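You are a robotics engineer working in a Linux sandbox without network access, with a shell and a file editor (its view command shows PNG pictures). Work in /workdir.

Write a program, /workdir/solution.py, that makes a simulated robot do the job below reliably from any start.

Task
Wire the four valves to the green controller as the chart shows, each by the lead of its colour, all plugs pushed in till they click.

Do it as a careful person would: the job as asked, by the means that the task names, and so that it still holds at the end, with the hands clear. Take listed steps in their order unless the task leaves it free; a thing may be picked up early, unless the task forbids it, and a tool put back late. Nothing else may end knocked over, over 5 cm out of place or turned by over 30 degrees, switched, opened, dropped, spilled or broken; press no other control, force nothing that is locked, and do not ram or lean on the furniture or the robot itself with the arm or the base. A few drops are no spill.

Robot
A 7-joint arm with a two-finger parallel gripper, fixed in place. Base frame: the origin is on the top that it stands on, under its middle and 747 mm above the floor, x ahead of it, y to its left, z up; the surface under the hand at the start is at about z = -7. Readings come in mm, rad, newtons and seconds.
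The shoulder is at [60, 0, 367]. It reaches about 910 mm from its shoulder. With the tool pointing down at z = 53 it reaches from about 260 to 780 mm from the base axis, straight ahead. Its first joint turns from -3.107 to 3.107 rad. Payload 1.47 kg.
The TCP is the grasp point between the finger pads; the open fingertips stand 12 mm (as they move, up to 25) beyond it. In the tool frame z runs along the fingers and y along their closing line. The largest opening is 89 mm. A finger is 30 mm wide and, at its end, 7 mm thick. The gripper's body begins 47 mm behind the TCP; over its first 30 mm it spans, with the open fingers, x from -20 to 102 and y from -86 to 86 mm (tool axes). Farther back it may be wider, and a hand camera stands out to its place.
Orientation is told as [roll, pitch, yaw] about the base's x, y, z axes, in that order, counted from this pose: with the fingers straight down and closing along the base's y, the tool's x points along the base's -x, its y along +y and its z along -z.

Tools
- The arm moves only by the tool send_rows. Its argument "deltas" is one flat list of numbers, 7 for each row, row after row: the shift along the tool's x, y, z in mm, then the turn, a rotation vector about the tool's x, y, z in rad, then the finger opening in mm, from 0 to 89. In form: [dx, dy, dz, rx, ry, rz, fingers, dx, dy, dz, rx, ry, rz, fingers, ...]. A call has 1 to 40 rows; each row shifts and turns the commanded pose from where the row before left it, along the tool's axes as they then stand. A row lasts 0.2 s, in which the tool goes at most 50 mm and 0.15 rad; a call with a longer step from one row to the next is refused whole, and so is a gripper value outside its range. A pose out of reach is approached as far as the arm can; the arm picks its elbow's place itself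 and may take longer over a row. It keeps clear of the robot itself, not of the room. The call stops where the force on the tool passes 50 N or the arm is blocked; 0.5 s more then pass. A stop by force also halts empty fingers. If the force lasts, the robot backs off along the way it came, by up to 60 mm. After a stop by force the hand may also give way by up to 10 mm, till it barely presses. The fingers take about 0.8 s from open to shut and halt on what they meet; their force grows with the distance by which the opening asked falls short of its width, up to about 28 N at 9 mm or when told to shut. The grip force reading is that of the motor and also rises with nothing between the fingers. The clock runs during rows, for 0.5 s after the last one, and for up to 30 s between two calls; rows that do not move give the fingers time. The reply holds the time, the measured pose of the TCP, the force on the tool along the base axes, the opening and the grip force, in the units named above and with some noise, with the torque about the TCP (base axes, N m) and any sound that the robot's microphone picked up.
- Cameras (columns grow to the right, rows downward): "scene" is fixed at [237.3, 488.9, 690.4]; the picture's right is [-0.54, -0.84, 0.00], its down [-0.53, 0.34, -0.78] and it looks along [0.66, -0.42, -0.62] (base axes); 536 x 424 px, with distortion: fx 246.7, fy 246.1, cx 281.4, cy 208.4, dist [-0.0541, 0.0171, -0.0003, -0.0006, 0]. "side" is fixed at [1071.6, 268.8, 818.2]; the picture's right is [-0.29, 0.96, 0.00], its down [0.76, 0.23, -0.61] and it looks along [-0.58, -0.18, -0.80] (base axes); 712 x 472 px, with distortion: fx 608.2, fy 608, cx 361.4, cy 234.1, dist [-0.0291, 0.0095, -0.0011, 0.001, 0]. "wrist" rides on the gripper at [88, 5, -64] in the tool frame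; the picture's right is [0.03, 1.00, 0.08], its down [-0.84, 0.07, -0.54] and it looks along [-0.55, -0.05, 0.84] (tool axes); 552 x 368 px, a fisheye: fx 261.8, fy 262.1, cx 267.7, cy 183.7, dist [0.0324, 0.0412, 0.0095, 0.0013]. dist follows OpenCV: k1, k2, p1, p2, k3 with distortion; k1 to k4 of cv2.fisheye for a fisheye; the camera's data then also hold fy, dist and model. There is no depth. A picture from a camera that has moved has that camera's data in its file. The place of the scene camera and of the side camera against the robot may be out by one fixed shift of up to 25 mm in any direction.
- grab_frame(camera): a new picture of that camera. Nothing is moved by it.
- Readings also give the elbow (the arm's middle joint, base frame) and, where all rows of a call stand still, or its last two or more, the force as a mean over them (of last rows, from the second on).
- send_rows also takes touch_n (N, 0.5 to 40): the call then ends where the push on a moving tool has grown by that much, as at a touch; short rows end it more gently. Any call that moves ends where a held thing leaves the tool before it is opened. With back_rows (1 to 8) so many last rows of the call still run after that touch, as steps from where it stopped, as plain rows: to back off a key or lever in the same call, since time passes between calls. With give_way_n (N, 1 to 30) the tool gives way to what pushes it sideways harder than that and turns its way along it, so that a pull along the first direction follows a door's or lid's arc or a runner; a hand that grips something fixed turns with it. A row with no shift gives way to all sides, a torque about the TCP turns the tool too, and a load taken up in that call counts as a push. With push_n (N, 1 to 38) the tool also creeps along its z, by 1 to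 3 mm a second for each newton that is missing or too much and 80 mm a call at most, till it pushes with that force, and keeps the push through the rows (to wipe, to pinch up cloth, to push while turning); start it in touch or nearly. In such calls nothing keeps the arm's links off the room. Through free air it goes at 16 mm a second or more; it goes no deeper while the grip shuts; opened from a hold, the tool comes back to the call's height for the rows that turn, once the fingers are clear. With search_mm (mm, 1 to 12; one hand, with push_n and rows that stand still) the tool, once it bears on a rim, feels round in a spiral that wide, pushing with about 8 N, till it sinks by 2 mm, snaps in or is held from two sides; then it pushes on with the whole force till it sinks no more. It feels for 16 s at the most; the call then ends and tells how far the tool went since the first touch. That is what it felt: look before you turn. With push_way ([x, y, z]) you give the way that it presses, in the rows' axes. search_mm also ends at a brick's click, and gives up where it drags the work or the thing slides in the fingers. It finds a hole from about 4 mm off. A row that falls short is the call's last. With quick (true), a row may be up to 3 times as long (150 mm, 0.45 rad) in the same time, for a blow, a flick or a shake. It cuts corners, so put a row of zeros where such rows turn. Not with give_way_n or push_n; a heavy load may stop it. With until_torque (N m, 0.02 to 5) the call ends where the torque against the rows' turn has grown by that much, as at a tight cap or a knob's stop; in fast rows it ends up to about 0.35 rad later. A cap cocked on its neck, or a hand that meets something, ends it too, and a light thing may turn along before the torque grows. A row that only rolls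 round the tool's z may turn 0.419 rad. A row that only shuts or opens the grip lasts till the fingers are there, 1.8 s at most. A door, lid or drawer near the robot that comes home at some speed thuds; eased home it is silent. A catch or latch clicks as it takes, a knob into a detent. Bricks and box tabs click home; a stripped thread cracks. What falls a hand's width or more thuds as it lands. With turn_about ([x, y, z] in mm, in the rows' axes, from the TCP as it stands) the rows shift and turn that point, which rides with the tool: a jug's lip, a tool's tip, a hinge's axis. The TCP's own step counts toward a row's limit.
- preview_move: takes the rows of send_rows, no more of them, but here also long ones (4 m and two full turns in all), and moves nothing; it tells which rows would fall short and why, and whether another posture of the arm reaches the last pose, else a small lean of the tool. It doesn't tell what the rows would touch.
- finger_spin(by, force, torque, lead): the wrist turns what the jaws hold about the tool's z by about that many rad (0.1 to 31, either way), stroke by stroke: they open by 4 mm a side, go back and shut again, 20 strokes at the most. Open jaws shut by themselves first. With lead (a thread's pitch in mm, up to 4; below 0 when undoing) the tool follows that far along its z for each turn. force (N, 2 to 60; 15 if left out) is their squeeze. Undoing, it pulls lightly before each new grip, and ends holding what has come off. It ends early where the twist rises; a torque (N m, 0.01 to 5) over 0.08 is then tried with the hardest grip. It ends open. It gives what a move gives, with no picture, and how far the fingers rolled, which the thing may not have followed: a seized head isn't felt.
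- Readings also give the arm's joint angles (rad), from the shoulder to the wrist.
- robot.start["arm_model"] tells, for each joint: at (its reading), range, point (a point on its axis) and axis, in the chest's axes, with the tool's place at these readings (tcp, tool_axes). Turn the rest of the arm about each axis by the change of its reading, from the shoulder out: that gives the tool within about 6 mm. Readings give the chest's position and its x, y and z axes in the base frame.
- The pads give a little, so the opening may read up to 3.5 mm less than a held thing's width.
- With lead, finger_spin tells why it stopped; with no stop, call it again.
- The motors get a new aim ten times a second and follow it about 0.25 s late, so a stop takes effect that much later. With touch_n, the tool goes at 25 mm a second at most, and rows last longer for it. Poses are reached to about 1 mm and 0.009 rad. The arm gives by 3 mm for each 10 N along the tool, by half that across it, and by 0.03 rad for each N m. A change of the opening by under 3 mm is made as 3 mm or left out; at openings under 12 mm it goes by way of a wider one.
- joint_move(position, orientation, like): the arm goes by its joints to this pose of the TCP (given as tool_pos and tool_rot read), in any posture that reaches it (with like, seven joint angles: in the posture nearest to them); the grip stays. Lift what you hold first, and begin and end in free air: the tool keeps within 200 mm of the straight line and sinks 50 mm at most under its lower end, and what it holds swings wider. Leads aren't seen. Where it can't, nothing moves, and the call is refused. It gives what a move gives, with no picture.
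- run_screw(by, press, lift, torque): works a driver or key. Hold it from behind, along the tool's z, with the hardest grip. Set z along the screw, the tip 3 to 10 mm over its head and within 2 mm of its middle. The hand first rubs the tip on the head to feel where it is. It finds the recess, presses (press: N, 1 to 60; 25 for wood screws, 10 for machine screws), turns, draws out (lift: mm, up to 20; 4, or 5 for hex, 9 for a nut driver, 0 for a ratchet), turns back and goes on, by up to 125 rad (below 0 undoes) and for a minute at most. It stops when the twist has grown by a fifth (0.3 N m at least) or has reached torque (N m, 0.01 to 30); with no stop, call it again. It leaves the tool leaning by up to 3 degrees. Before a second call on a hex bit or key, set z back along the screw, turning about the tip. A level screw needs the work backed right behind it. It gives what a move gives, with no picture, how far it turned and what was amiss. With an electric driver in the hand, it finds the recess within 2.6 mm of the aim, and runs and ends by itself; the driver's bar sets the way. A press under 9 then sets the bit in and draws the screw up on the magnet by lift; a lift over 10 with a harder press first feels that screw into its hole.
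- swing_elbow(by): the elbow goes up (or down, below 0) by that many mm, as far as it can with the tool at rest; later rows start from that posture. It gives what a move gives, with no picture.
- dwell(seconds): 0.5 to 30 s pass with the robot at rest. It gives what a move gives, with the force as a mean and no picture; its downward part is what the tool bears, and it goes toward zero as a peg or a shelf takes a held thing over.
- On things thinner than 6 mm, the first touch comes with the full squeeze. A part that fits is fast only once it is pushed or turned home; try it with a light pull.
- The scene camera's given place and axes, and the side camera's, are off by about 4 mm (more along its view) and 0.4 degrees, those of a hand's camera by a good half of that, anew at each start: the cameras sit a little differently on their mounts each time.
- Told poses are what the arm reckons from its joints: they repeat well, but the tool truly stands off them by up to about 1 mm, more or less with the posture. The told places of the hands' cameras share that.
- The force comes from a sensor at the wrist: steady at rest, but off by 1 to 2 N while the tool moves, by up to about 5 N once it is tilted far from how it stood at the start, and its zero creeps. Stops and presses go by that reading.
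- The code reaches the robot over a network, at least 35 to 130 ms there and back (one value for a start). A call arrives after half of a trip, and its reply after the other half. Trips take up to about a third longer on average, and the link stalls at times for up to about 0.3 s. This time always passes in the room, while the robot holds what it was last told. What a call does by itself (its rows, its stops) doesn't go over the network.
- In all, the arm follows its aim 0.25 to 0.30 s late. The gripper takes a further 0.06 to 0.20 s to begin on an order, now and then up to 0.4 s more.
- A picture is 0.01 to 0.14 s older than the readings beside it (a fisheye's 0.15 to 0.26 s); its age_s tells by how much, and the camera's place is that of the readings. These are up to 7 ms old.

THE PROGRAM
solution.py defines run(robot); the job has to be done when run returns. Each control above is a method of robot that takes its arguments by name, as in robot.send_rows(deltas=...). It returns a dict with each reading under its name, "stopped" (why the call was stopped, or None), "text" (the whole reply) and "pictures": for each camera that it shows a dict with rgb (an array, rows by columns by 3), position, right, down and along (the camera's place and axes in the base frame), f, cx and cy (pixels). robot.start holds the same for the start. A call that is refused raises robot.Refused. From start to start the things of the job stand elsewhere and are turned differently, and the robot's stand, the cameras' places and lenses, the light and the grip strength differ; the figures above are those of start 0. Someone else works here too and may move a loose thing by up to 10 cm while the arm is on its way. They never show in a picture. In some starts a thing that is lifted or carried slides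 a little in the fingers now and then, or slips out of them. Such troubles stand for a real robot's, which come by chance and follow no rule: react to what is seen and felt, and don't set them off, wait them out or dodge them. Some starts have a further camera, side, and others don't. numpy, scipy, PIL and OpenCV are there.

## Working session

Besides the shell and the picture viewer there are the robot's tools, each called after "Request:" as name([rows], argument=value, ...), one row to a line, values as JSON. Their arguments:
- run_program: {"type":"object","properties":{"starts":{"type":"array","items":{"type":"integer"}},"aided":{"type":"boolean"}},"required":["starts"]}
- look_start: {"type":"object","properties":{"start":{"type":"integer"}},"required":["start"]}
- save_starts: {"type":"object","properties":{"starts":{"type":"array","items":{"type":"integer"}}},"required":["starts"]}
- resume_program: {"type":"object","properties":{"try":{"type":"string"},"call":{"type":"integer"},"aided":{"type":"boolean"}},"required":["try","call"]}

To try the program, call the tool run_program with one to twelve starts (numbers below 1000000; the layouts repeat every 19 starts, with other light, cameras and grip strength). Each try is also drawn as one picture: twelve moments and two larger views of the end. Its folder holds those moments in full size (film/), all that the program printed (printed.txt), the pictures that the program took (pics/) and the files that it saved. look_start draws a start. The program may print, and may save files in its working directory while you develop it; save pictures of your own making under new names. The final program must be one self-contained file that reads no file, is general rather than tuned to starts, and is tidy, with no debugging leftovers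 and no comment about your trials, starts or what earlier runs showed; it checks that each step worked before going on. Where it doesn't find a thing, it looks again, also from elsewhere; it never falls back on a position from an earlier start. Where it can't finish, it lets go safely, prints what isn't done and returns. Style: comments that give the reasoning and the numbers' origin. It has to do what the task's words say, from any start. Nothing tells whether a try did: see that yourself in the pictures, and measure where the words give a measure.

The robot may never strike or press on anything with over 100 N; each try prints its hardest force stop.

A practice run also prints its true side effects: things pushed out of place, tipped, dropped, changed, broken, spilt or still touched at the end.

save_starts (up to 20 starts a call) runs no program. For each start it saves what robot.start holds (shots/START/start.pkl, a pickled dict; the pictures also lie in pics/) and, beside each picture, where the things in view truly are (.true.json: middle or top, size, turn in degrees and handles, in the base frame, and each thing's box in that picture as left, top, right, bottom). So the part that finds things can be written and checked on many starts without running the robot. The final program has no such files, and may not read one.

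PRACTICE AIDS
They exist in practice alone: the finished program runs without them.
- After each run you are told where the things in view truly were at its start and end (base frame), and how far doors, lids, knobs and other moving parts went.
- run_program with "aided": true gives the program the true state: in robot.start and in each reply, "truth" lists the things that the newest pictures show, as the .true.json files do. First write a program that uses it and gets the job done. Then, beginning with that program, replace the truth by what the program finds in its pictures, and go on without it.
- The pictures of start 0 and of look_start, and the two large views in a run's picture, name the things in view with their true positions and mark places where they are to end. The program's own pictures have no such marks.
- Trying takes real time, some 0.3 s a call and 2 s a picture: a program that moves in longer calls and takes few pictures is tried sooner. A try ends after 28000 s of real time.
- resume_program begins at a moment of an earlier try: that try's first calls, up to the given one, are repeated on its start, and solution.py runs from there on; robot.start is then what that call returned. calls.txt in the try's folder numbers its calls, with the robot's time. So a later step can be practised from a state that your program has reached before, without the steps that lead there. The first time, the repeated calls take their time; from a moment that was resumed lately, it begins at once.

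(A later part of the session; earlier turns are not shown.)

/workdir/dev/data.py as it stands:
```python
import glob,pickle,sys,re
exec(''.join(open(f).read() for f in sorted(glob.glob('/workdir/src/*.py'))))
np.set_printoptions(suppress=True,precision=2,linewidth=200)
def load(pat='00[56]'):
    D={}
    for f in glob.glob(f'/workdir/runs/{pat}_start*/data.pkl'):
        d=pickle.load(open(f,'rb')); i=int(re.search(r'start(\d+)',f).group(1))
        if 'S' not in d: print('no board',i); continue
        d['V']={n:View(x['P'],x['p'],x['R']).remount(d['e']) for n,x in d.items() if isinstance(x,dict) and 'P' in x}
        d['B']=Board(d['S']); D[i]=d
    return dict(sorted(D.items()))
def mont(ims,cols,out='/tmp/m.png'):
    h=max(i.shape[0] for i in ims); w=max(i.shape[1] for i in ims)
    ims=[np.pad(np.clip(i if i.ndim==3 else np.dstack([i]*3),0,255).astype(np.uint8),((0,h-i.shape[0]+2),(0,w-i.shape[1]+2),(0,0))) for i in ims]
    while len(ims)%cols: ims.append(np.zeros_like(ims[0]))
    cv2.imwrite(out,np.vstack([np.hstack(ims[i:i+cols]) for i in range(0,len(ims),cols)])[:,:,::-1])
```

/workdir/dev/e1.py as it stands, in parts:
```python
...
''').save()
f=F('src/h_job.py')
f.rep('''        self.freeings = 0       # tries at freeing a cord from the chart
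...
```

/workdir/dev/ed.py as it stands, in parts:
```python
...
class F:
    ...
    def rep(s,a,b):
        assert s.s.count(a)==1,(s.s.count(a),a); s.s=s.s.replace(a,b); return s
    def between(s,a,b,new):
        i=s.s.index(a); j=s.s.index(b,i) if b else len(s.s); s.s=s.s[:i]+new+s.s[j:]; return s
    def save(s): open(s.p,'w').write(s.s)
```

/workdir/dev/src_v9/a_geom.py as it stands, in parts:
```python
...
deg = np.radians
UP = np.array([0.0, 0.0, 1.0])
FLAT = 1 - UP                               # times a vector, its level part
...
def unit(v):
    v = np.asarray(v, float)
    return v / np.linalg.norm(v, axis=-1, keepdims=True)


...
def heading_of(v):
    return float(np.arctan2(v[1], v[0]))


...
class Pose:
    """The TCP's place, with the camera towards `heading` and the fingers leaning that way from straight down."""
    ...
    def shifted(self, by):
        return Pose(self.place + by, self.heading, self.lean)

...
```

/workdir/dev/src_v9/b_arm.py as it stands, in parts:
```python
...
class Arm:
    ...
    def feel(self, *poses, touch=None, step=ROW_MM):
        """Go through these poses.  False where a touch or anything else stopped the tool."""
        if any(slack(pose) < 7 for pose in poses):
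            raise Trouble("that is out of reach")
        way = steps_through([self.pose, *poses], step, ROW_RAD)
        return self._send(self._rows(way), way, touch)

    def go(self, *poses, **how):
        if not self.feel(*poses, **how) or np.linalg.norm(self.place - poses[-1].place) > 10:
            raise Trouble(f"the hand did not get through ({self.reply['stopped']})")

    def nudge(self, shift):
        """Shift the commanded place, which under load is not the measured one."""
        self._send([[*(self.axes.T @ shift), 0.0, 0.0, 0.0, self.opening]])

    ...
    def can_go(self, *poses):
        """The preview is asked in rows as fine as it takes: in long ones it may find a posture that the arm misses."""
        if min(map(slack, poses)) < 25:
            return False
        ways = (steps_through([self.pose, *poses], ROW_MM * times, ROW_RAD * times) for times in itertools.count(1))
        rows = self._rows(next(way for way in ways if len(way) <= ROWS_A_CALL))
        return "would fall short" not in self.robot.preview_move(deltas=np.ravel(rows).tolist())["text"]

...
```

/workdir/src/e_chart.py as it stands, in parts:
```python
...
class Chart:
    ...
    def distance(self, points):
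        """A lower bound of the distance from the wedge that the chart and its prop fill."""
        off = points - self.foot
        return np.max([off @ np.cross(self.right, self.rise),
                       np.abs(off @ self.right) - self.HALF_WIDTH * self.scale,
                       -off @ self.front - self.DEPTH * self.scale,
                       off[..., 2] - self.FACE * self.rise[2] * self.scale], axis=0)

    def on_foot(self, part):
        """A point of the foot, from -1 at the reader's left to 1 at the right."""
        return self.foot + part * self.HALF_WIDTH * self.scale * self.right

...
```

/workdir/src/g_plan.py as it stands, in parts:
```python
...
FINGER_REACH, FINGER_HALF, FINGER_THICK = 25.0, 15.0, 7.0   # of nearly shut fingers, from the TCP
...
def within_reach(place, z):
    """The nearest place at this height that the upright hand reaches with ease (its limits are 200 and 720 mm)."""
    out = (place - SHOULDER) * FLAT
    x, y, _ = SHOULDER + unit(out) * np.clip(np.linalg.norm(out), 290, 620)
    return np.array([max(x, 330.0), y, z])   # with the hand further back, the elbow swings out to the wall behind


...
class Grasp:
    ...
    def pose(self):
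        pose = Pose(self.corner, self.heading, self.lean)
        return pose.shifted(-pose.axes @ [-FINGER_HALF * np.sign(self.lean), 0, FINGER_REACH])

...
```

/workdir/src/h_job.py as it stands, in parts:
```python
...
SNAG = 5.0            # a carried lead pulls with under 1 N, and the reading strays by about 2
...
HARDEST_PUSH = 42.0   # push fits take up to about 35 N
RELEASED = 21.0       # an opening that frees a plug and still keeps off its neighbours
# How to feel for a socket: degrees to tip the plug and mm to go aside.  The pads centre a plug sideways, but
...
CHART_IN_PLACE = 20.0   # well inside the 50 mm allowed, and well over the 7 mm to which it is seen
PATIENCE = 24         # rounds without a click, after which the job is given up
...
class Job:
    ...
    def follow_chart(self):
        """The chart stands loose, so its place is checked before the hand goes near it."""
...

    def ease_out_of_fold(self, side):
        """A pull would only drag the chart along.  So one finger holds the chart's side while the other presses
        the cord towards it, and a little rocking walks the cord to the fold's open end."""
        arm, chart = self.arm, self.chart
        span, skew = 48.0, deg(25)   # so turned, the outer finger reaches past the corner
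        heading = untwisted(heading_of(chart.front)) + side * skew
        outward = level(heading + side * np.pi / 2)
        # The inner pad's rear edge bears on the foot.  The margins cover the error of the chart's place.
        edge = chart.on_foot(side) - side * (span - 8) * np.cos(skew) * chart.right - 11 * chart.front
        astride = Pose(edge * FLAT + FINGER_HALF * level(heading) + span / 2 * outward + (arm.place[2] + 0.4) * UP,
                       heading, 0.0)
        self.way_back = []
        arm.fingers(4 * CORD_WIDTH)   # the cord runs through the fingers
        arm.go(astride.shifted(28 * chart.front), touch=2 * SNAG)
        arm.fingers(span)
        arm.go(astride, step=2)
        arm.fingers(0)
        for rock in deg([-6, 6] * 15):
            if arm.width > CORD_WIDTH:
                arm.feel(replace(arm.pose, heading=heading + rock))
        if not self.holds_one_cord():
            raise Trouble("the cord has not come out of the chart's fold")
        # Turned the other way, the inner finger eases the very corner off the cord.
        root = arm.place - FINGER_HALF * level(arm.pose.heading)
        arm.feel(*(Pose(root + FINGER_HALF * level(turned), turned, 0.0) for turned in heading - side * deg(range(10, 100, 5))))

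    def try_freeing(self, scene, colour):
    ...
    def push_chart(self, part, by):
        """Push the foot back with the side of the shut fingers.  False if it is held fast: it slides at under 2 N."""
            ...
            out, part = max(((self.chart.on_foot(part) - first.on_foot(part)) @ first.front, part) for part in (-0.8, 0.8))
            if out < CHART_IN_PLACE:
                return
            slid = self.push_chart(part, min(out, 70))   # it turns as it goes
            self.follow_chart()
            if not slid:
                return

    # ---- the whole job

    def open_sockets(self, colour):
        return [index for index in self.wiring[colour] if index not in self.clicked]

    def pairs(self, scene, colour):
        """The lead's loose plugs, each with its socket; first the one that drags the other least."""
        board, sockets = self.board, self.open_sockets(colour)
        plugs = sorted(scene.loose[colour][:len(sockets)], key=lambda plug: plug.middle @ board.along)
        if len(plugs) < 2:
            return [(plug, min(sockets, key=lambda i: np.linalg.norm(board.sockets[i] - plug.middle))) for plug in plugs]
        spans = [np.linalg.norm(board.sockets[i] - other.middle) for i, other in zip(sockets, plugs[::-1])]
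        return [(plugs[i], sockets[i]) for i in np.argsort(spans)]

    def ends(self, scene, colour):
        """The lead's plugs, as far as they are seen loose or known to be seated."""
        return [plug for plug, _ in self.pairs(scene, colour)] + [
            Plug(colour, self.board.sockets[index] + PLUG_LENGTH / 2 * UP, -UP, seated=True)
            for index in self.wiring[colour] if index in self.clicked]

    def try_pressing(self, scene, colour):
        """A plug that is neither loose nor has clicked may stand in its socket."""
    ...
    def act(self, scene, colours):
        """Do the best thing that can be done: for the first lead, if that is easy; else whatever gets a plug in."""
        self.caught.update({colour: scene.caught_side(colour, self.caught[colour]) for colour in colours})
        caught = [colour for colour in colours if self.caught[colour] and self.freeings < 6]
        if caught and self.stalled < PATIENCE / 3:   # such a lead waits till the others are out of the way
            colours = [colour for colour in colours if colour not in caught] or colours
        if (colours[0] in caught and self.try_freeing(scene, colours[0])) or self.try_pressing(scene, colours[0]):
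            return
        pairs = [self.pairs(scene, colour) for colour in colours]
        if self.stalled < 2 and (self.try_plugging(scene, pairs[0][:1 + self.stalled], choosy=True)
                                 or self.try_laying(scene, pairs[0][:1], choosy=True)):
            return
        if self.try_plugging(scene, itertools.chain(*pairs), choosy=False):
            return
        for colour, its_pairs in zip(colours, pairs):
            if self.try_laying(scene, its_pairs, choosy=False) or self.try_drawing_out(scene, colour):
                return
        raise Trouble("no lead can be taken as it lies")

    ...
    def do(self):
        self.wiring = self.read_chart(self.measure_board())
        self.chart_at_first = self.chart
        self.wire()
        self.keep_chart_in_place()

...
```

```bash
cd /workdir && cat runs/040_start4/log.txt | cut -c1-200 | tail -40; wc -l runs/040_start4/trace.txt; cat dev/tr.sh; tail -95 runs/040_start4/trace.txt | cut -c1-90
```

```text
    [v10 call 33]
    [v11 call 36]
    [v12 call 39]
    [v13 call 42]
    [v14 call 45]
  loose {'r': [(307, -45, 0, 177), (849, -105, 0, -6)], 'y': [(219, 39, 0, 152), (750, -32, 0, 14)], 'g': [(621, -110, 0, -53), (176, 24, 1, -177)], 'b': [(335, -85, 0, -174), (870, -146, 0, 7)]}
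plug in blue 7 [335. -85.   0.] [341. -84.  -7.] [186.  57.] 27 -1
  approach [341. -84.  -7.] [186.  57.] 27 -1
    [v15 call 51]
  closed [341. -85.  -7.] [187.  57.] 27 -1 0.0 14.8
    [v16 call 60] true blue plug [-3.6 -0.5 31.1] tilt 90
  in hand [-0.51  0.   -0.78] 14.8 centre [-3.73  0.   30.12]
    [v17 call 73] true blue plug [-2.5 -0.5 30.3] tilt 3
  in hand [0.18 0.   0.27] 14.8 centre [-3.55  0.   30.39]
   push [-0.23 -0.27  8.72] [-0.09 -0.16  1.21] 14.8 
   push [-0.13 -0.17  8.52] [-1.09 -0.24  3.69] 14.8 
   push [-0.33 -0.27  8.22] [-0.23  0.2   4.52] 14.8 
   push [-0.43 -0.27  7.72] [-1.05  0.07  6.01] 14.8 
   push [-0.53 -0.17  7.22] [-1.19 -0.33  7.2 ] 14.8 
   push [-0.23  0.33  7.02] [-1.39 -0.41  8.55] 14.8 
   push [-0.13  0.23  6.42] [-3.2  -0.74 11.02] 14.8 
   push [-0.23  0.13  6.42] [-2.01 -0.11 11.01] 14.8 
   push [-0.23  0.23  5.92] [-3.16 -0.27 13.34] 14.8 
   push [-0.03  0.33  5.42] [-3.76 -0.39 14.94] 14.8 
   push [-0.23  0.33  5.32] [-2.34 -0.45 15.54] 14.8 
   push [-0.23  0.43  5.02] [-2.97 -0.58 16.98] 14.8 
   push [-0.33  0.23  4.52] [-2.66 -0.22 18.7 ] 14.8 
   push [-0.23  0.23  4.12] [-3.31 -0.45 20.1 ] 14.8 
   push [-0.23  0.13  0.22] [-1.08 -1.02 17.26] 14.8 heard: snap
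   push [-0.23  0.13  0.02] [-1.05 -0.9  17.44] 14.8 
  -> home
    [v18 call 102]
free: chart [38. 82.  0.] 106
free: way 60.1219943609398 [686.48 -31.06  -7.1 ]
    [v19 call 106] true green plug [-28.2 -31.8  26.9] tilt 83
W [] 212.8899630418726
    [v20 call 184]
    [v21 call 189]
Not done: these leads are not plugged in at both ends: red, yellow, green, blue.
Not done: the chart stands 91 mm from its place.
169 runs/040_start4/trace.txt
#!/bin/bash
# tr.sh RUN FROM TO
awk -v a=$2 -v b=$3 '$1>=a && $1<=b' /workdir/runs/$1/trace.txt | sed -e 's/  */ /g' -e 's/\[ /[/g' -e 's/ None//' -e 's/the force on the tool changed by as much as was asked.*/TOUCH/' | cut -c1-190
91 145.4 [740.4 125.9 112.2] [122. -34.] F [-1.81 -1.98 16.11] w 14.8 q [ 0.06  1.03  0.44
92 146.6 [740.2 125.6 112.3] [122. -34.] F [ 4.63 -0.7   7.37] w 14.8 q [ 0.05  1.03  0.44
93 147.8 [740.2 125.6 112.3] [122. -33.] F [ 4.52 -0.34  3.92] w 14.8 q [ 0.05  1.03  0.44
94 149.0 [740.2 125.5 112.3] [122. -33.] F [ 5.47 -0.12  2.34] w 14.8 q [ 0.05  1.03  0.44
95 150.8 [740.3 125.6 112.4] [122. -33.] F [-0.68 -0.93 -0.89] w 20.9 q [ 0.05  1.03  0.44
96 154.2 [721.1 153.2 159.1] [122. -33.] F [-0.84 -0.85 -1.21] w 20.9 q [ 0.08  0.93  0.48
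97 156.6 [663.5 139.8 240.6] [122.   0.] F [-0.38 -0.38  0.04] w 20.9 q [-0.34  0.74  0.8 
98 158.6 [574.3 -27.3 242.4] [87.  0.] F [-0.24 -0.66 -0.3 ] w 88.7 q [-0.81  0.35  0.82  
99 160.0 [575.  -26.4 242.7] [87. -0.] F [ 0.  -0.4 -0.4] w 88.7 q [-0.26  0.25  0.22  1.9
100 162.4 [525.4 -24.7 243.4] [ 87. -50.] F [-0.32 -1.88 -1.03] w 88.7 q [ 0.14  0.33  0.1
101 163.5 [525.3 -24.8 243.3] [ 87. -50.] F [-0.23 -1.73 -1.14] w 88.7 q [ 0.14  0.33  0.1
103 166.2 [704.3  -1.5 198.2] [63.  0.] F [ 0.39 -0.04 -0.13] w 29.9 q [-0.19  0.74  0.27 
104 174.0 [699. -10.  28.] [63.  0.] F [ 0.26 -0.37  0.25] w 29.9 q [-0.17  1.03  0.21  1.
105 175.1 [699. -10.  28.] [63.  0.] F [ 0.27 -0.38  0.24] w 29.9 q [-0.17  1.03  0.21  1.
107 176.4 [697.4 -12.6  28. ] [63.  0.] F [ 0.34 -0.24  0.12] w 29.9 q [-0.18  1.02  0.21 
108 177.6 [695.8 -15.2  28. ] [63.  0.] F [ 0.4  -0.24  0.05] w 29.9 q [-0.18  1.02  0.21 
109 178.7 [694.1 -17.9  28. ] [63.  0.] F [ 0.   -0.27 -0.22] w 29.9 q [-0.19  1.01  0.21 
110 179.9 [692.8 -20.2  28. ] [63.  0.] F [ 0.05 -0.25  0.06] w 29.9 q [-0.19  1.01  0.21 
111 181.1 [690.9 -23.1  28.1] [63.  0.] F [ 0.21 -0.38  0.1 ] w 29.9 q [-0.2   1.    0.21 
112 182.3 [690.  -25.1  27.9] [63.  0.] F [ 0.18 -0.33 -0.16] w 29.9 q [-0.2   1.    0.21 
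113 183.5 [688.4 -27.8  28. ] [63.  0.] F [ 0.16 -0.38 -0.09] w 29.9 q [-0.21  0.99  0.21 
114 184.7 [687.1 -30.5  28. ] [63.  0.] F [ 0.07 -0.33 -0.07] w 29.9 q [-0.21  0.99  0.21 
115 185.9 [685.3 -33.3  28. ] [63.  0.] F [ 0.32 -0.43 -0.25] w 29.9 q [-0.22  0.99  0.21 
116 187.1 [683.8 -36.   28.2] [63.  0.] F [ 0.76 -0.05 -0.17] w 29.9 q [-0.23  0.98  0.21 
117 188.2 [682.1 -39.   28. ] [63.  0.] F [ 0.56 -0.01 -0.07] w 29.9 q [-0.23  0.98  0.21 
118 189.4 [680.5 -41.3  28.1] [63.  0.] F [ 0.53  0.18 -0.14] w 29.9 q [-0.24  0.98  0.21 
119 190.6 [679.3 -43.7  28.1] [63.  0.] F [ 0.66  0.16 -0.12] w 29.9 q [-0.24  0.97  0.21 
120 191.8 [677.7 -46.6  28.2] [63.  0.] F [ 0.77 -0.01 -0.09] w 29.9 q [-0.25  0.97  0.21 
121 193.0 [676.1 -49.2  28.5] [63.  0.] F [0.62 0.19 0.22] w 29.9 q [-0.25  0.96  0.21  1.
122 194.2 [674.6 -51.5  28.2] [63.  0.] F [0.83 0.74 1.31] w 30.4 q [-0.26  0.96  0.21  1.
123 195.4 [673.7 -54.   28.6] [63.  0.] F [0.78 0.14 0.47] w 30.4 q [-0.26  0.96  0.21  1.
124 196.6 [671.3 -56.9  28.5] [63.  0.] F [0.05 0.17 0.78] w 29.9 q [-0.27  0.95  0.21  1.
125 197.7 [670.2 -59.3  28. ] [63.  0.] F [0.86 0.62 1.58] w 30.4 q [-0.27  0.95  0.21  1.
126 198.9 [668.3 -61.7  28.4] [63.  0.] F [0.8  0.37 0.6 ] w 29.9 q [-0.28  0.94  0.21  1.
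127 200.1 [667.1 -64.1  28.4] [63.  0.] F [0.72 0.49 1.2 ] w 30.4 q [-0.28  0.94  0.21  1.
128 201.3 [665.6 -67.2  28.4] [63. -0.] F [0.58 0.08 0.9 ] w 29.9 q [-0.29  0.94  0.21  1.
129 202.5 [663.8 -69.7  28.6] [63.  0.] F [0.44 0.34 1.15] w 30.4 q [-0.29  0.93  0.21  1.
130 203.7 [662.5 -72.3  28.6] [63. -0.] F [0.57 0.2  0.89] w 30.4 q [-0.29  0.93  0.21  1.
131 204.9 [660.9 -74.8  28.4] [63.  0.] F [0.33 0.21 1.12] w 29.9 q [-0.3   0.93  0.21  1.
132 206.1 [659.5 -77.   28.4] [63.  0.] F [0.93 0.42 0.55] w 30.4 q [-0.3   0.93  0.21  1.
133 207.2 [658.1 -80.1  28.9] [63. -0.] F [0.71 0.24 0.83] w 30.4 q [-0.31  0.92  0.21  1.
134 208.4 [656.8 -82.3  28.5] [63.  0.] F [1.1  0.69 1.79] w 30.4 q [-0.32  0.92  0.21  1.
135 209.6 [654.5 -85.3  28.4] [63.  0.] F [0.62 0.33 1.01] w 30.4 q [-0.32  0.92  0.2   1.
136 210.8 [653.8 -87.3  28.8] [63.  0.] F [0.74 0.39 0.79] w 29.9 q [-0.33  0.91  0.21  1.
137 212.0 [651.6 -90.4  28.4] [63.  0.] F [1.09 0.5  1.63] w 30.4 q [-0.33  0.91  0.2   1.
138 213.2 [650.8 -92.4  28.7] [63.  0.] F [0.57 0.18 0.91] w 29.9 q [-0.34  0.91  0.2   1.
139 214.4 [648.6 -95.4  28.4] [63.  0.] F [1.13 0.58 1.44] w 30.4 q [-0.34  0.9   0.2   1.
140 215.6 [647.9 -97.9  28.8] [63.  0.] F [0.83 0.25 0.72] w 30.4 q [-0.35  0.9   0.2   1.
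141 216.7 [ 645.7 -101.    28.4] [63.  0.] F [0.65 0.58 1.41] w 29.9 q [-0.35  0.9   0.2  
142 217.9 [ 644.6 -103.1   28.9] [63.  0.] F [1.   0.18 0.6 ] w 30.4 q [-0.36  0.9   0.2  
143 219.1 [ 643.  -105.7   28.5] [63.  0.] F [1.01 0.66 1.78] w 30.4 q [-0.36  0.89  0.2  
144 220.3 [ 641.3 -108.7   28.5] [63.  0.] F [0.27 0.16 0.85] w 29.9 q [-0.37  0.89  0.2  
145 221.5 [ 640.1 -111.    28.8] [63.  0.] F [0.63 0.33 1.  ] w 30.4 q [-0.37  0.89  0.2  
146 222.7 [ 638.3 -113.7   28.5] [63.  0.] F [0.74 0.27 0.68] w 30.4 q [-0.38  0.89  0.2  
147 223.9 [ 636.8 -116.    28.6] [63.  0.] F [0.51 0.48 1.19] w 30.4 q [-0.38  0.88  0.2  
148 225.1 [ 635.4 -119.    28.9] [63.  0.] F [1.05 0.29 0.76] w 30.4 q [-0.39  0.88  0.2  
149 226.2 [ 634.  -121.1   28.4] [63.  0.] F [1.19 0.95 1.85] w 30.4 q [-0.39  0.88  0.2  
150 227.4 [ 632.5 -124.1   28.6] [63.  0.] F [0.85 0.48 0.72] w 30.4 q [-0.4   0.87  0.2  
151 228.6 [ 631.1 -126.    29.1] [63.  0.] F [1.32 0.96 0.28] w 30.4 q [-0.41  0.87  0.2  
152 229.8 [ 629.9 -128.7   29. ] [63.  0.] F [1.64 1.56 1.61] w 30.4 q [-0.41  0.87  0.2  
153 231.0 [ 628.  -131.8   28.9] [63.  0.] F [2.02 1.68 1.48] w 30.4 q [-0.41  0.87  0.2  
154 232.2 [ 626.4 -134.3   28.8] [64.  0.] F [1.76 1.68 0.39] w 30.4 q [-0.42  0.87  0.2  
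155 233.4 [ 624.8 -135.7   28.8] [64.  0.] F [2.24 2.03 0.45] w 30.4 q [-0.43  0.86  0.2  
156 234.6 [ 623.4 -138.7   29. ] [64.  0.] F [2.13 2.58 0.43] w 30.4 q [-0.43  0.86  0.2  
157 235.7 [ 622.9 -140.5   28.7] [64.  0.] F [2.28 3.08 1.64] w 30.7 q [-0.43  0.86  0.2  
158 236.9 [ 621.3 -142.1   28.9] [64.  0.] F [2.61 3.34 0.4 ] w 30.4 q [-0.44  0.86  0.21 
159 238.1 [ 620.6 -143.6   29.1] [64.  0.] F [3.23 4.25 1.22] w 30.7 q [-0.45  0.86  0.21 
160 239.3 [ 618.9 -145.9   29.4] [64.  0.] F [3.44 5.26 1.4 ] w 30.7 q [-0.45  0.85  0.2  
161 240.5 [ 618.  -147.5   29.6] [64.  0.] F [3.92 6.45 2.06] w 30.7 q [-0.45  0.85  0.2  
162 241.7 [ 616.8 -148.3   30.2] [64.  0.] F [4.71 7.56 2.46] w 30.7 q [-0.45  0.85  0.21 
163 242.9 [ 616.8 -149.5   30.2] [64.  0.] F [5.07 8.24 2.8 ] w 30.7 q [-0.46  0.85  0.21 
164 244.1 [ 616.3 -150.1   30.5] [64.  0.] F [5.08 8.91 3.24] w 30.7 q [-0.46  0.85  0.21 
165 245.2 [ 616.1 -150.8   30.7] [64.  0.] F [5.51 9.16 3.29] w 30.7 q [-0.46  0.84  0.21 
166 246.4 [ 615.7 -151.7   31.4] [64.  0.] F [5.9  9.27 3.51] w 30.7 q [-0.46  0.84  0.21 
167 247.6 [ 614.7 -152.4   31.2] [64.  0.] F [ 5.69 10.05  3.81] w 31.3 q [-0.47  0.84  0.
168 248.8 [ 614.3 -153.1   31.2] [64.  0.] F [ 5.87 10.52  3.98] w 31.3 q [-0.47  0.84  0.
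169 250.9 [ 612.2 -156.8   31.4] [64.  0.] F [5.67 9.87 4.28] w 35.1 q [-0.47  0.84  0.21 
170 252.0 [ 611.7 -157.2   31.1] [64.  0.] F [5.67 8.96 4.72] w 34.5 q [-0.48  0.85  0.21 
171 253.2 [ 611.4 -157.7   31.1] [64.  1.] F [5.91 9.97 5.16] w 34.5 q [-0.48  0.84  0.21 
172 254.4 [ 611.4 -158.2   31.5] [64.  1.] F [ 6.44 10.21  5.08] w 34.5 q [-0.48  0.84  0.
173 255.7 [ 605.9 -170.1   28.5] [64. -0.] F [1.69 1.48 1.63] w 38.9 q [-0.48  0.84  0.2  
174 256.9 [ 604.2 -172.8   28.7] [64. -0.] F [ 0.95 -0.18 -0.18] w 29.9 q [-0.49  0.84  0.
175 258.1 [ 603.  -175.4   29. ] [64. -0.] F [1.08 0.05 0.76] w 29.9 q [-0.5   0.84  0.2  
176 259.3 [ 601.4 -178.4   28.8] [64. -0.] F [1.1 0.3 1.7] w 29.9 q [-0.5   0.84  0.2   1.
177 260.5 [ 599.6 -181.    28.9] [64. -0.] F [ 1.05 -0.05  0.54] w 29.9 q [-0.51  0.83  0.
178 261.6 [ 598.5 -183.    28.9] [64. -0.] F [0.49 0.03 0.58] w 29.9 q [-0.51  0.83  0.2  
179 262.9 [ 597.2 -185.6   29.8] [64. -0.] F [1.01 0.21 0.87] w 29.9 q [-0.52  0.83  0.2  
180 264.0 [ 595.5 -188.3   29. ] [64. -0.] F [0.88 0.46 1.23] w 29.9 q [-0.52  0.83  0.19 
181 265.2 [ 593.8 -190.9   29.2] [64. -0.] F [0.96 0.26 0.58] w 29.9 q [-0.53  0.83  0.19 
182 266.4 [ 592.4 -193.7   29.6] [64. -0.] F [ 1.36 -0.01  0.53] w 29.9 q [-0.53  0.83  0.
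183 267.5 [ 592.3 -193.6   29.5] [64. -0.] F [ 1.66 -0.43  0.49] w 29.9 q [-0.53  0.83  0.
185 268.8 [ 611.7 -158.8   28.8] [64. -0.] F [ 0.63 -0.47 -0.47] w 29.6 q [-0.46  0.84  0.
186 270.4 [ 612.  -158.1  148.7] [64. -0.] F [ 0.   -0.68  0.04] w 29.6 q [-0.51  0.59  0.
187 272.4 [ 660.3 -141.9  352.9] [87. 15.] F [ 0.04 -0.05  0.81] w 88.7 q [-0.62  0.62  0.
188 273.4 [ 660.2 -142.   352.6] [87. 15.] F [ 0.17 -0.31  0.25] w 88.7 q [-0.62  0.62  0.
```

```bash
cd /workdir && cat src/e_chart.py && cat src/a_geom.py | sed -n 1,170p
```

```text
# ------------------------------------------------------------------- chart

class Chart:
    """The wiring chart.  Its proportions were measured in wrist pictures, for a width of 400 mm."""

    HALF_WIDTH, FACE, DEPTH, SLOPE = 200.0, 293.0, 186.0, deg(60)
    ROWS = (37.5, 86.3, 135.0, 183.7)   # the coloured bars, up the face from its foot
    BAR = (-119.3, 61.5)                # their ends, to the reader's right of the middle
    NUMBER, NAME = (-163.0, -123.0), (67.0, 179.0)   # the boxes at their ends, centred 9 mm higher

    def __init__(self, x, y, heading, scale, table):
        self.foot = np.array([x, y, table])
        self.scale = scale
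        self.front = level(heading)
        self.right = np.cross(UP, self.front)
        self.rise = UP * np.sin(self.SLOPE) - self.front * np.cos(self.SLOPE)
        self.colours = ()

    def face(self, rights, rises):
        return grid(self.foot, self.right * self.scale, self.rise * self.scale,
                    np.asarray(rights, float), np.asarray(rises, float))

    def distance(self, points):
        """A lower bound of the distance from the wedge that the chart and its prop fill."""
        off = points - self.foot
        return np.max([off @ np.cross(self.right, self.rise),
                       np.abs(off @ self.right) - self.HALF_WIDTH * self.scale,
                       -off @ self.front - self.DEPTH * self.scale,
                       off[..., 2] - self.FACE * self.rise[2] * self.scale], axis=0)

    def on_foot(self, part):
        """A point of the foot, from -1 at the reader's left to 1 at the right."""
        return self.foot + part * self.HALF_WIDTH * self.scale * self.right

    def still_there(self, view):
        """Whether the lowest bar shows from end to end where it was."""
        bar = self.face(np.linspace(self.BAR[0] + 15, self.BAR[1] - 15, 10), self.ROWS[0] + np.arange(-4, 5, 2))
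        return view.sample(bar, view.colours[self.colours[0]]).max(0).min() > PLUG_COLOUR

    def blank_out(self, view):
        """Take the chart's colours out of a view, so that they do not pass for leads."""
        face = view.pixel(self.face(np.linspace(-180, 100, 12), np.linspace(15, self.FACE, 12))).astype(np.int32)
        rim = np.vstack([face[0], face[:, -1], face[-1, ::-1], face[::-1, 0]])
        for strength in view.colours.values():
            cv2.fillPoly(strength, [rim], 0)


def find_chart(view, table):
    """The chart, from the ends of its four coloured bars in one picture, or None."""
    candidates = []
    for colour, strength in view.colours.items():
        bars = []
        for pixels in sorted(blobs(strength * view.brightness > 0.27, 60), key=len)[-4:]:
            middle = pixels.mean(0)
            way = np.linalg.svd(pixels - middle, full_matrices=False)[2][0]
            run = (pixels - middle) @ way
            ends = middle + np.outer([run.min(), run.max()], way)
            rays = view.ray(ends)
            bars.append((rays[:, 2].sum(), colour, ends if np.cross(*rays)[2] < 0 else ends[::-1]))
        candidates.append(bars)

    def misses(values, ends):
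        return (view.pixel(Chart(*values, table).face(Chart.BAR, Chart.ROWS)) - ends).ravel()

    guesses = []
    for bars in itertools.product(*candidates):
        _, colours, ends = zip(*sorted(bars, key=lambda bar: bar[0]))   # the lowest first
        left, right = view.at_height(ends[0], table + Chart.ROWS[0] * np.sin(Chart.SLOPE))
        heading = heading_of(right - left) - np.pi / 2
        foot = left - Chart(0, 0, heading, 1, table).face(Chart.BAR, Chart.ROWS)[0, 0]
        values = [foot[0], foot[1], heading, 1.0]
        guesses.append((np.abs(misses(values, np.array(ends))).mean(), values, colours, np.array(ends)))
    for _, values, colours, ends in sorted(guesses, key=lambda guess: guess[0])[:3]:
        fit = least_squares(misses, values, args=(ends,), x_scale=[100, 100, 1, 1], loss="soft_l1")
        if np.percentile(np.abs(fit.fun), 80) < 3 and 0.8 < fit.x[3] < 1.25:
            chart = Chart(*fit.x, table)
            chart.colours = colours
            return chart
    return None


def lettering(patch):
    """The dark print in a grey patch, cut to its box and brought to a common size, or None."""
    paper = cv2.morphologyEx(patch, cv2.MORPH_CLOSE, np.ones((21, 21)))   # wider than any stroke
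    ink = paper - patch
    parts = [part for part in blobs(ink > 0.45 * np.percentile(ink, 97), 40)
             if part.min() > 0 and np.all(part.max(0) < np.array(patch.shape[::-1]) - 1) and np.ptp(part[:, 1]) > 10]
    if not parts:
        return None
    (left, top), (right, bottom) = np.vstack(parts).min(0), np.vstack(parts).max(0)
    ink = cv2.resize(ink[top:bottom + 1, left:right + 1], (64, 20), interpolation=cv2.INTER_AREA)
    ink = cv2.GaussianBlur(ink, (0, 0), 0.8).ravel()
    return unit(ink - ink.mean())


def pair_up(printed, labelled):
    """For each lettering on the chart, the index of the label (seen in several views) that is most like it."""
    likeness = np.array([[max([a @ b for b in seen if a is not None and b is not None], default=0.0)
                          for seen in labelled] for a in printed])
    rows, labels = linear_sum_assignment(-likeness)
    # The same text correlates at over 0.9, different ones at under 0.7.  Three sure pairs settle the fourth.
    if np.sort(likeness[rows, labels])[1] < 0.8:
        raise Trouble("the chart's print does not match the labels")
    return labels


def read_wiring(chart, chart_view, board, board_views):
    """For each colour, the two sockets (their indices) that its row of the chart names."""
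    def on_chart(span, sign):
        return [lettering(sign * chart_view.sample(chart.face(np.arange(*span, 0.5),
                                                              row + np.arange(27.5, -10, -0.5))).mean(2))
                for row in chart.ROWS]

    def on_board(index, half_width, outward, height):
        points = grid(board.point(*(SOCKET_PATTERN[index] * [1, 0, 0] + height * UP) * board.scale),
                      -board.along * board.scale, board.outward * board.scale,
                      np.arange(-half_width, half_width, 0.4), np.arange(*outward, 0.4))
        return [lettering(view.sample(points).mean(2)) for view in board_views if view.shows(points).all()]

    # Names lie on the plate in front of the valves, numbers on the controller in front of its sockets.
    valves = pair_up(on_chart(chart.NAME, 1), [on_board(i, 33, (28, 49), 8) for i in VALVES])
    stations = pair_up(on_chart(chart.NUMBER, -1), [on_board(i, 14, (12, 40), 58) for i in STATIONS])
    return {colour: sorted([VALVES[valve], STATIONS[station]])
            for colour, valve, station in zip(chart.colours, valves, stations)}


"""Wire four valves to the controller as the chart shows.

The sockets face up and the plugs lie flat, so each plug has to be turned by a
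right angle.  The hand takes it leaning far forward over its cord and then
leans back until the pin points down.  All measuring is done with the wrist
camera, whose mounting error is worked out from views of the eight sockets.

Lengths are in mm, forces in N, angles in rad; places are in the base frame.
"""
import itertools
from collections import defaultdict
from dataclasses import dataclass, replace

import cv2
import numpy as np
from scipy import ndimage
from scipy.optimize import least_squares, linear_sum_assignment
from scipy.spatial import cKDTree
from scipy.spatial.transform import Rotation

deg = np.radians
UP = np.array([0.0, 0.0, 1.0])
FLAT = 1 - UP                               # times a vector, its level part
FINGERS_DOWN = np.diag([-1.0, 1.0, -1.0])   # the tool's axes at roll = pitch = yaw = 0
COLOURS = ("red", "yellow", "green", "blue")


class Trouble(Exception):
    """A step did not have the effect that it should have had."""


# ---------------------------------------------------------------- geometry

def unit(v):
    v = np.asarray(v, float)
    return v / np.linalg.norm(v, axis=-1, keepdims=True)


def level(heading):
    """The level unit vector with this heading."""
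    return np.array([np.cos(heading), np.sin(heading), 0.0])


def heading_of(v):
    return float(np.arctan2(v[1], v[0]))


def wrap(angle):
    return (angle + np.pi) % (2 * np.pi) - np.pi


def rotation(vector):
    return cv2.Rodrigues(np.asarray(vector, float))[0]


def turn_of(matrix):
    return Rotation.from_matrix(matrix).as_rotvec()


@dataclass
class Pose:
    """The TCP's place, with the camera towards `heading` and the fingers leaning that way from straight down."""
    place: np.ndarray
    heading: float   # not wrapped, so that it also tells which way round the wrist turns
    lean: float

    @property
    def axes(self):
        ahead = level(self.heading)
        z = ahead * np.sin(self.lean) - UP * np.cos(self.lean)
        x = ahead * np.cos(self.lean) + UP * np.sin(self.lean)
        return np.column_stack([x, np.cross(z, x), z])

    def shifted(self, by):
        return Pose(self.place + by, self.heading, self.lean)

    def tipped(self, by, about):
        """Leaning that much more, with the point `about` kept in its place."""
        tipped = Pose(about, self.heading, self.lean + by)
        return tipped.shifted(tipped.axes @ ((self.place - about) @ self.axes))

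    def steps_to(self, goal, mm, rad):
        """Even steps to another pose, none longer than given."""
        shift, turn, tip = goal.place - self.place, goal.heading - self.heading, goal.lean - self.lean
        count = int(np.ceil(max(np.linalg.norm(shift) / mm, np.hypot(turn, tip) / rad, 1)))
        return [Pose(self.place + part * shift, self.heading + part * turn, self.lean + part * tip)
                for part in np.arange(1, count + 1) / count]


def steps_through(poses, mm, rad):
    return [step for pose, goal in zip(poses, poses[1:]) for step in pose.steps_to(goal, mm, rad)]


def box_distance(points, boxes):
    """The distance of points from the nearest of some boxes, each given by its lowest and highest corner."""
    return np.min([np.linalg.norm(points - np.clip(points, low, high), axis=-1) for low, high in boxes], axis=0)


def grid(origin, across, along, cols, rows):
    """Points of a plane, laid out like the pixels of a picture."""
    return origin + cols[None, :, None] * across + rows[:, None, None] * along


def meet(origins, rays):
    """The point nearest to all rays."""
    across = [np.eye(3) - np.outer(r, r) for r in rays]
    return np.linalg.lstsq(sum(across), sum(a @ o for a, o in zip(across, origins)), rcond=None)[0]


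class View:
    """A wrist picture with the fisheye camera that took it."""

    def __init__(self, picture, tcp, tool_axes):
        self.rgb = np.asarray(picture["rgb"], np.float32)
        self.colours, self.brightness = colour_strengths(self.rgb)
        self.tcp, self.tool_axes = tcp, tool_axes
        self.told_origin = np.array(picture["position"], float)
        self.told_axes = np.column_stack([picture["right"], picture["down"], picture["along"]])
        self.origin, self.axes = self.told_origin, self.told_axes
        self.focal = np.array([picture["f"], picture["fy"]], float)
        self.middle = np.array([picture["cx"], picture["cy"]]) - 0.5   # counted from the first pixel's middle
        self.dist = np.array(picture["dist"], float)

    def remount(self, error):
        """Correct the told pose by the mounting error: a shift and a turn in the tool frame."""
        self.origin = self.told_origin + self.tool_axes @ error[:3]
        self.axes = rotation(self.tool_axes @ error[3:]) @ self.told_axes
        return self

    def _bend(self, angle):
        return angle * np.polyval([*self.dist[::-1], 1.0], angle * angle)

    def pixel(self, points):
        local = (np.asarray(points, float) - self.origin) @ self.axes
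        radius = np.hypot(local[..., 0], local[..., 1]) + 1e-9
        scale = self._bend(np.arctan2(radius, local[..., 2])) / radius
        return self.middle + self.focal * local[..., :2] * scale[..., None]

    def ray(self, pixels):
        flat = (np.asarray(pixels, float) - self.middle) / self.focal
        radius = np.linalg.norm(flat, axis=-1, keepdims=True) + 1e-9
        angles = np.linspace(0.0, 1.5, 600)
        angle = np.interp(radius, self._bend(angles), angles)
        return np.concatenate([flat / radius * np.sin(angle), np.cos(angle)], -1) @ self.axes.T

    def at_height(self, pixels, z):
        ray = self.ray(pixels)
        return self.origin + ray * ((z - self.origin[2]) / ray[..., 2])[..., None]

    def shows(self, points, margin=3):
        pixel = self.pixel(points)
        size = np.array(self.rgb.shape[1::-1])
        return np.all((pixel >= margin) & (pixel <= size - 1 - margin), axis=-1)

    def open_fingers(self):
        """A mask of what the wide open fingers cover."""
        mask = np.zeros(self.rgb.shape[:2], np.uint8)
        for side in (-1, 1):
            corners = np.array(list(itertools.product((-15.5, 15.5), (44 * side, 53 * side), (12.5, -30))))
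            pixels = self.pixel(self.tcp + corners @ self.tool_axes.T)
            cv2.fillConvexPoly(mask, cv2.convexHull(pixels.round().astype(np.int32)), 1)
        return mask

    def sample(self, points, image=None):
        """The picture (or an image made from it) at a grid of points in the room."""
        pixel = self.pixel(points).astype(np.float32)
        image = self.rgb if image is None else image
        return cv2.remap(image, pixel[..., 0], pixel[..., 1], cv2.INTER_LINEAR)
```

```bash
cd /workdir/dev && python3 off.py 2 1.4 040_start4:-4,0; ls ../runs/040_start4 ../runs/040_start4/film
```

```text
../runs/040_start4:
calls.txt
film
film.png
job.pkl
log.txt
pics
printed.txt
solution.py
trace.txt
v001.pkl
v002.pkl
v003.pkl
v004.pkl
v005.pkl
v006.pkl
v007.pkl
v008.pkl
v009.pkl
v010.pkl
v011.pkl
v012.pkl
v013.pkl
v014.pkl
v015.pkl
v016.pkl
v017.pkl
v018.pkl
v019.pkl
v020.pkl
v021.pkl

../runs/040_start4/film:
00_0s.png
01_17s.png
02_35s.png
03_51s.png
04_68s.png
05_88s.png
06_123s.png
07_145s.png
08_174s.png
09_205s.png
10_242s.png
11_274s.png
```

View /tmp/m.png

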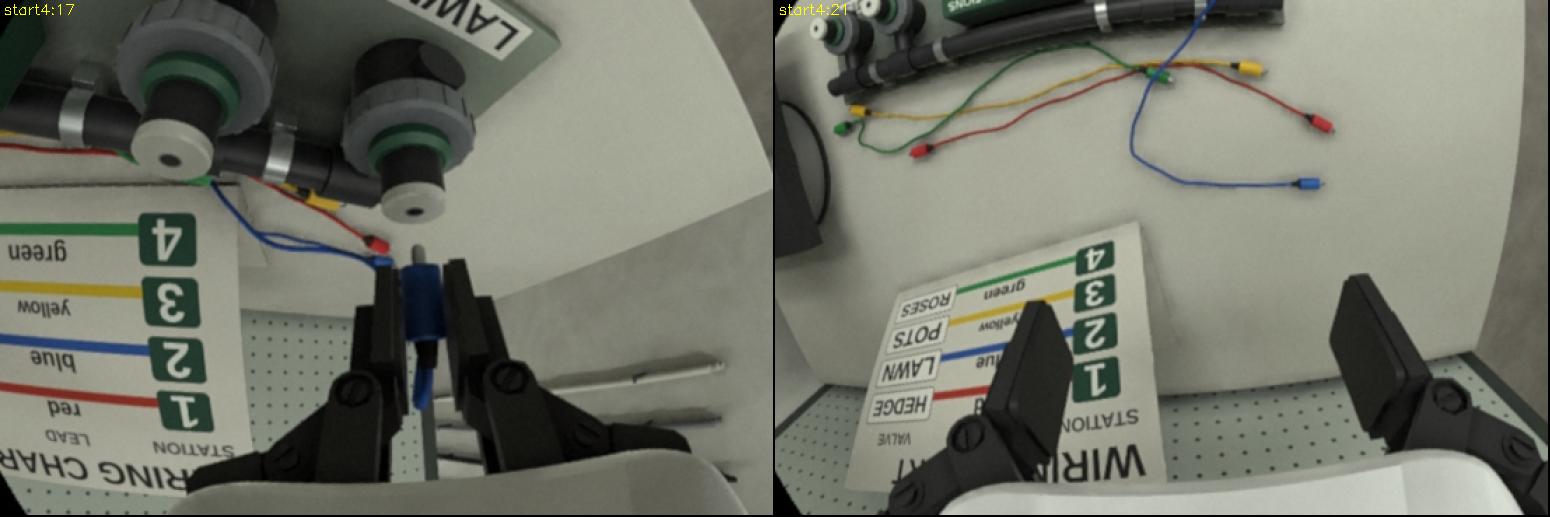

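View /workdir/runs/040_start4/film.png

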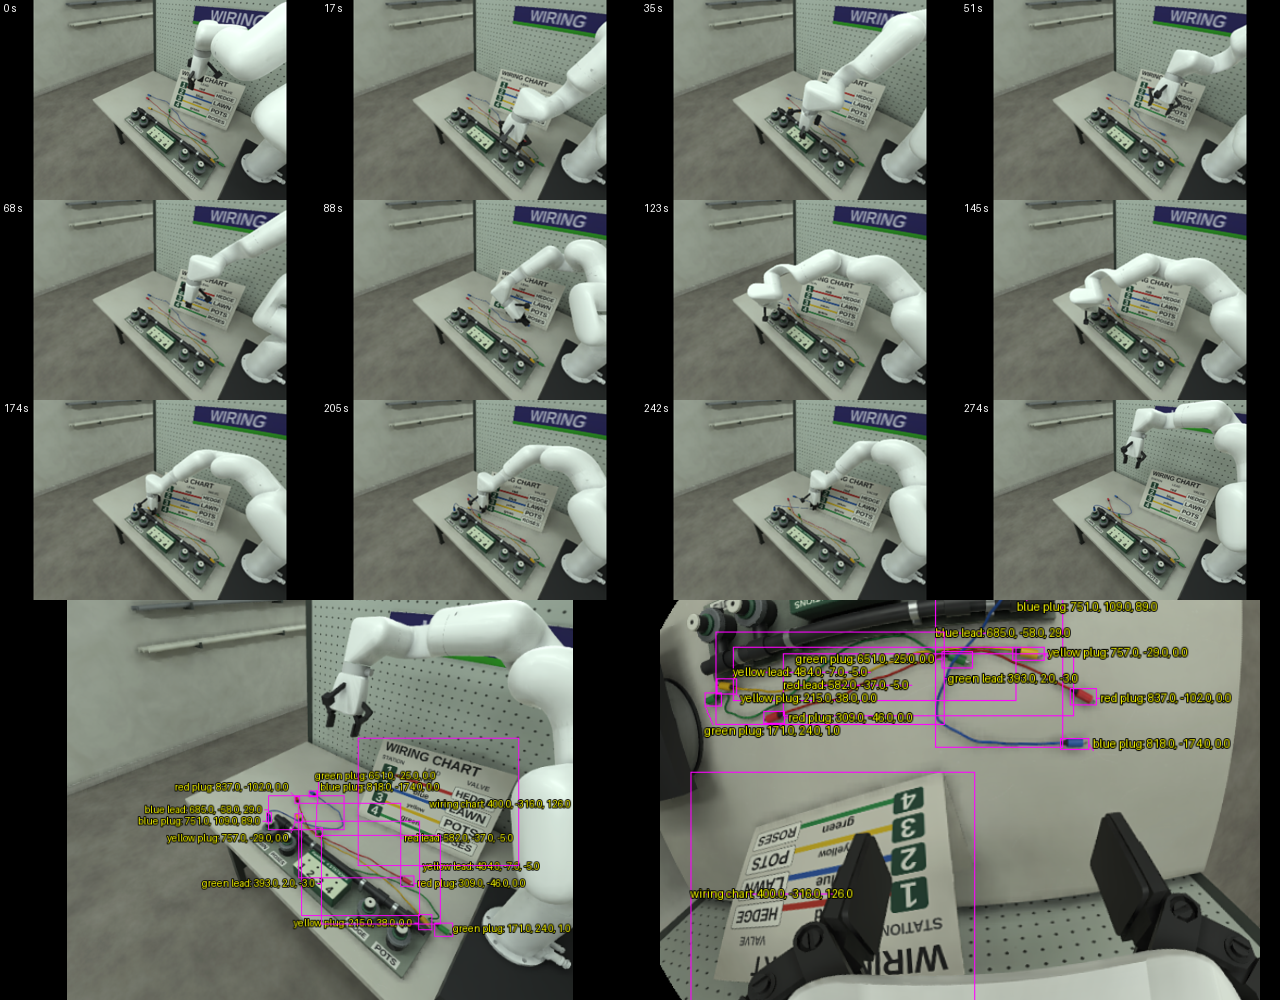

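```bash
cd /workdir && cp -r src dev/src_v10 && cat dev/ed.py && cat > dev/p11.py <<'EOF'
from ed import F
f=F('src/h_job.py')
f.between('''    def ease_out_of_fold(self, side):''','''    # ---- the whole job''','''    def push_chart(self, point, shift, heading, opening, hardest):
        """Push a point of the chart's foot, which slides at under 2 N.  False if it is held harder than given."""
        arm, way, run_up = self.arm, unit(shift), 25.0
        start = Pose(point - run_up * way + (FINGER_REACH + 10) * UP, heading, 0.0)   # the fingertips pass over cords
        above = start.shifted(120 * UP - 20 * way)
        high = replace(start, place=within_reach(start.place - 60 * way, 310))
        if start.place[0] < 250 or self.board.distance(start.place) < 40 or not arm.can_go(high, above, start):
            return False
        arm.opening = opening
        arm.go(high, above)
        arm.go(start, touch=SNAG)
        rest, loads = arm.force, [0.0]
        for _ in range(80):   # by steps, since the first knock would pass for a touch
            given_way = loads[-1] < max(loads) - SNAG
            if given_way or loads[-1] > hardest or (point + shift - arm.place) @ way < 0:
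                break
            arm.nudge((3.0 if loads[-1] < SNAG else 1.5) * way)
            loads.append(np.linalg.norm(arm.force - rest))
        arm.feel(arm.pose.shifted(-run_up * way), step=10)
        arm.feel(above, touch=SNAG)
        arm.feel(high)
        return loads[-1] <= hardest

    def keep_chart_in_place(self):
        """If a caught cord has dragged the chart forward, push it back, each time at the end that stands out most."""
        self.follow_chart()
        first = self.chart_at_first
        for _ in range(4 if self.freeings or any(self.caught.values()) else 0):
            chart = self.chart
            out, part = max(((chart.on_foot(part) - first.on_foot(part)) @ first.front, part) for part in (-0.8, 0.8))
            if out < CHART_IN_PLACE:
                return
            # The camera points along the foot, clear of chart and valves.  The chart turns as it goes, so 70 mm will do.
            slid = self.push_chart(chart.on_foot(part), -min(out, 70) * chart.front, heading_of(chart.front) - deg(90),
                                   opening=0.0, hardest=SNAG)
            self.follow_chart()
            if not slid:
                return

    def pull_free(self, side, socket):
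        """A pull at the cord would only drag the chart along.  So a socket holds the cord, and the fingers, astride
        the chart's corner, push that a little beyond its place: the slanting cord then slips out at the fold's end."""
        self.freeings += 1
        corner, home = self.chart.on_foot(side), self.chart_at_first.on_foot(side)
        beyond = home + 40 * unit((home - socket) * FLAT) - 10 * side * self.chart.right
        self.push_chart(corner, beyond - corner, heading_of(self.chart.front) + side * deg(38), opening=30.0,
                        hardest=HARDEST_PULL)

''')
f.rep('''RELEASED = 21.0 ''','''HARDEST_PULL = 20.0   # on a cord; one that has caught in a fold comes out sideways at about 12 N
RELEASED = 21.0 ''')
f.rep('''        spans = [np.linalg.norm(board''','''        if self.caught[colour]:   # the plug in front of the chart, to where its cord pulls towards the fold's end
            outwards = self.caught[colour] * self.chart.right
            return [(min(plugs, key=lambda plug: plug.middle @ outwards),
                     max(sockets, key=lambda i: board.sockets[i] @ outwards))]
        spans = [np.linalg.norm(board''')
f.rep('''        return [plug for plug, _ in self.pairs(scene, colour)] + [''','''        return [plug for plug, _ in self.pairs(scene, colour)] + [''')
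f.rep('''        caught = [colour for colour in colours if self.caught[colour] and self.freeings < 6]
        if caught and self.stalled < PATIENCE / 3:   # such a lead waits till the others are out of the way
            colours = [colour for colour in colours if colour not in caught] or colours
        if (colours[0] in caught and self.try_freeing(scene, colours[0])) or self.try_pressing(scene, colours[0]):
            return
''','''        if self.stalled < PATIENCE / 3:   # a caught lead waits till the others are out of the way
            colours = [colour for colour in colours if not self.caught[colour]] or colours
        if self.try_freeing(colours[0]) or self.try_pressing(scene, colours[0]):
            return
''')
f.save()
EOF
cd dev && python3 p11.py; cd ..; grep -n "def between" -A8 dev/ed.py; grep -n "the whole job" -B3 -A3 src/h_job.py
```

```text
import re
class F:
    def __init__(s,n): s.p='/workdir/'+n; s.s=open(s.p).read()
    def rep(s,a,b):
        assert s.s.count(a)==1,(s.s.count(a),a); s.s=s.s.replace(a,b); return s
    def between(s,a,b,new):
        i=s.s.index(a); j=s.s.index(b,i) if b else len(s.s); s.s=s.s[:i]+new+s.s[j:]; return s
    def save(s): open(s.p,'w').write(s.s)
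6:    def between(s,a,b,new):
7-        i=s.s.index(a); j=s.s.index(b,i) if b else len(s.s); s.s=s.s[:i]+new+s.s[j:]; return s
8-    def save(s): open(s.p,'w').write(s.s)
443-        self.push_chart(corner, beyond - corner, heading_of(self.chart.front) + side * deg(38), opening=30.0,
444-                        hardest=HARDEST_PULL)
445-
446:    # ---- the whole job
447-
448-    def open_sockets(self, colour):
449-        return [index for index in self.wiring[colour] if index not in self.clicked]
```

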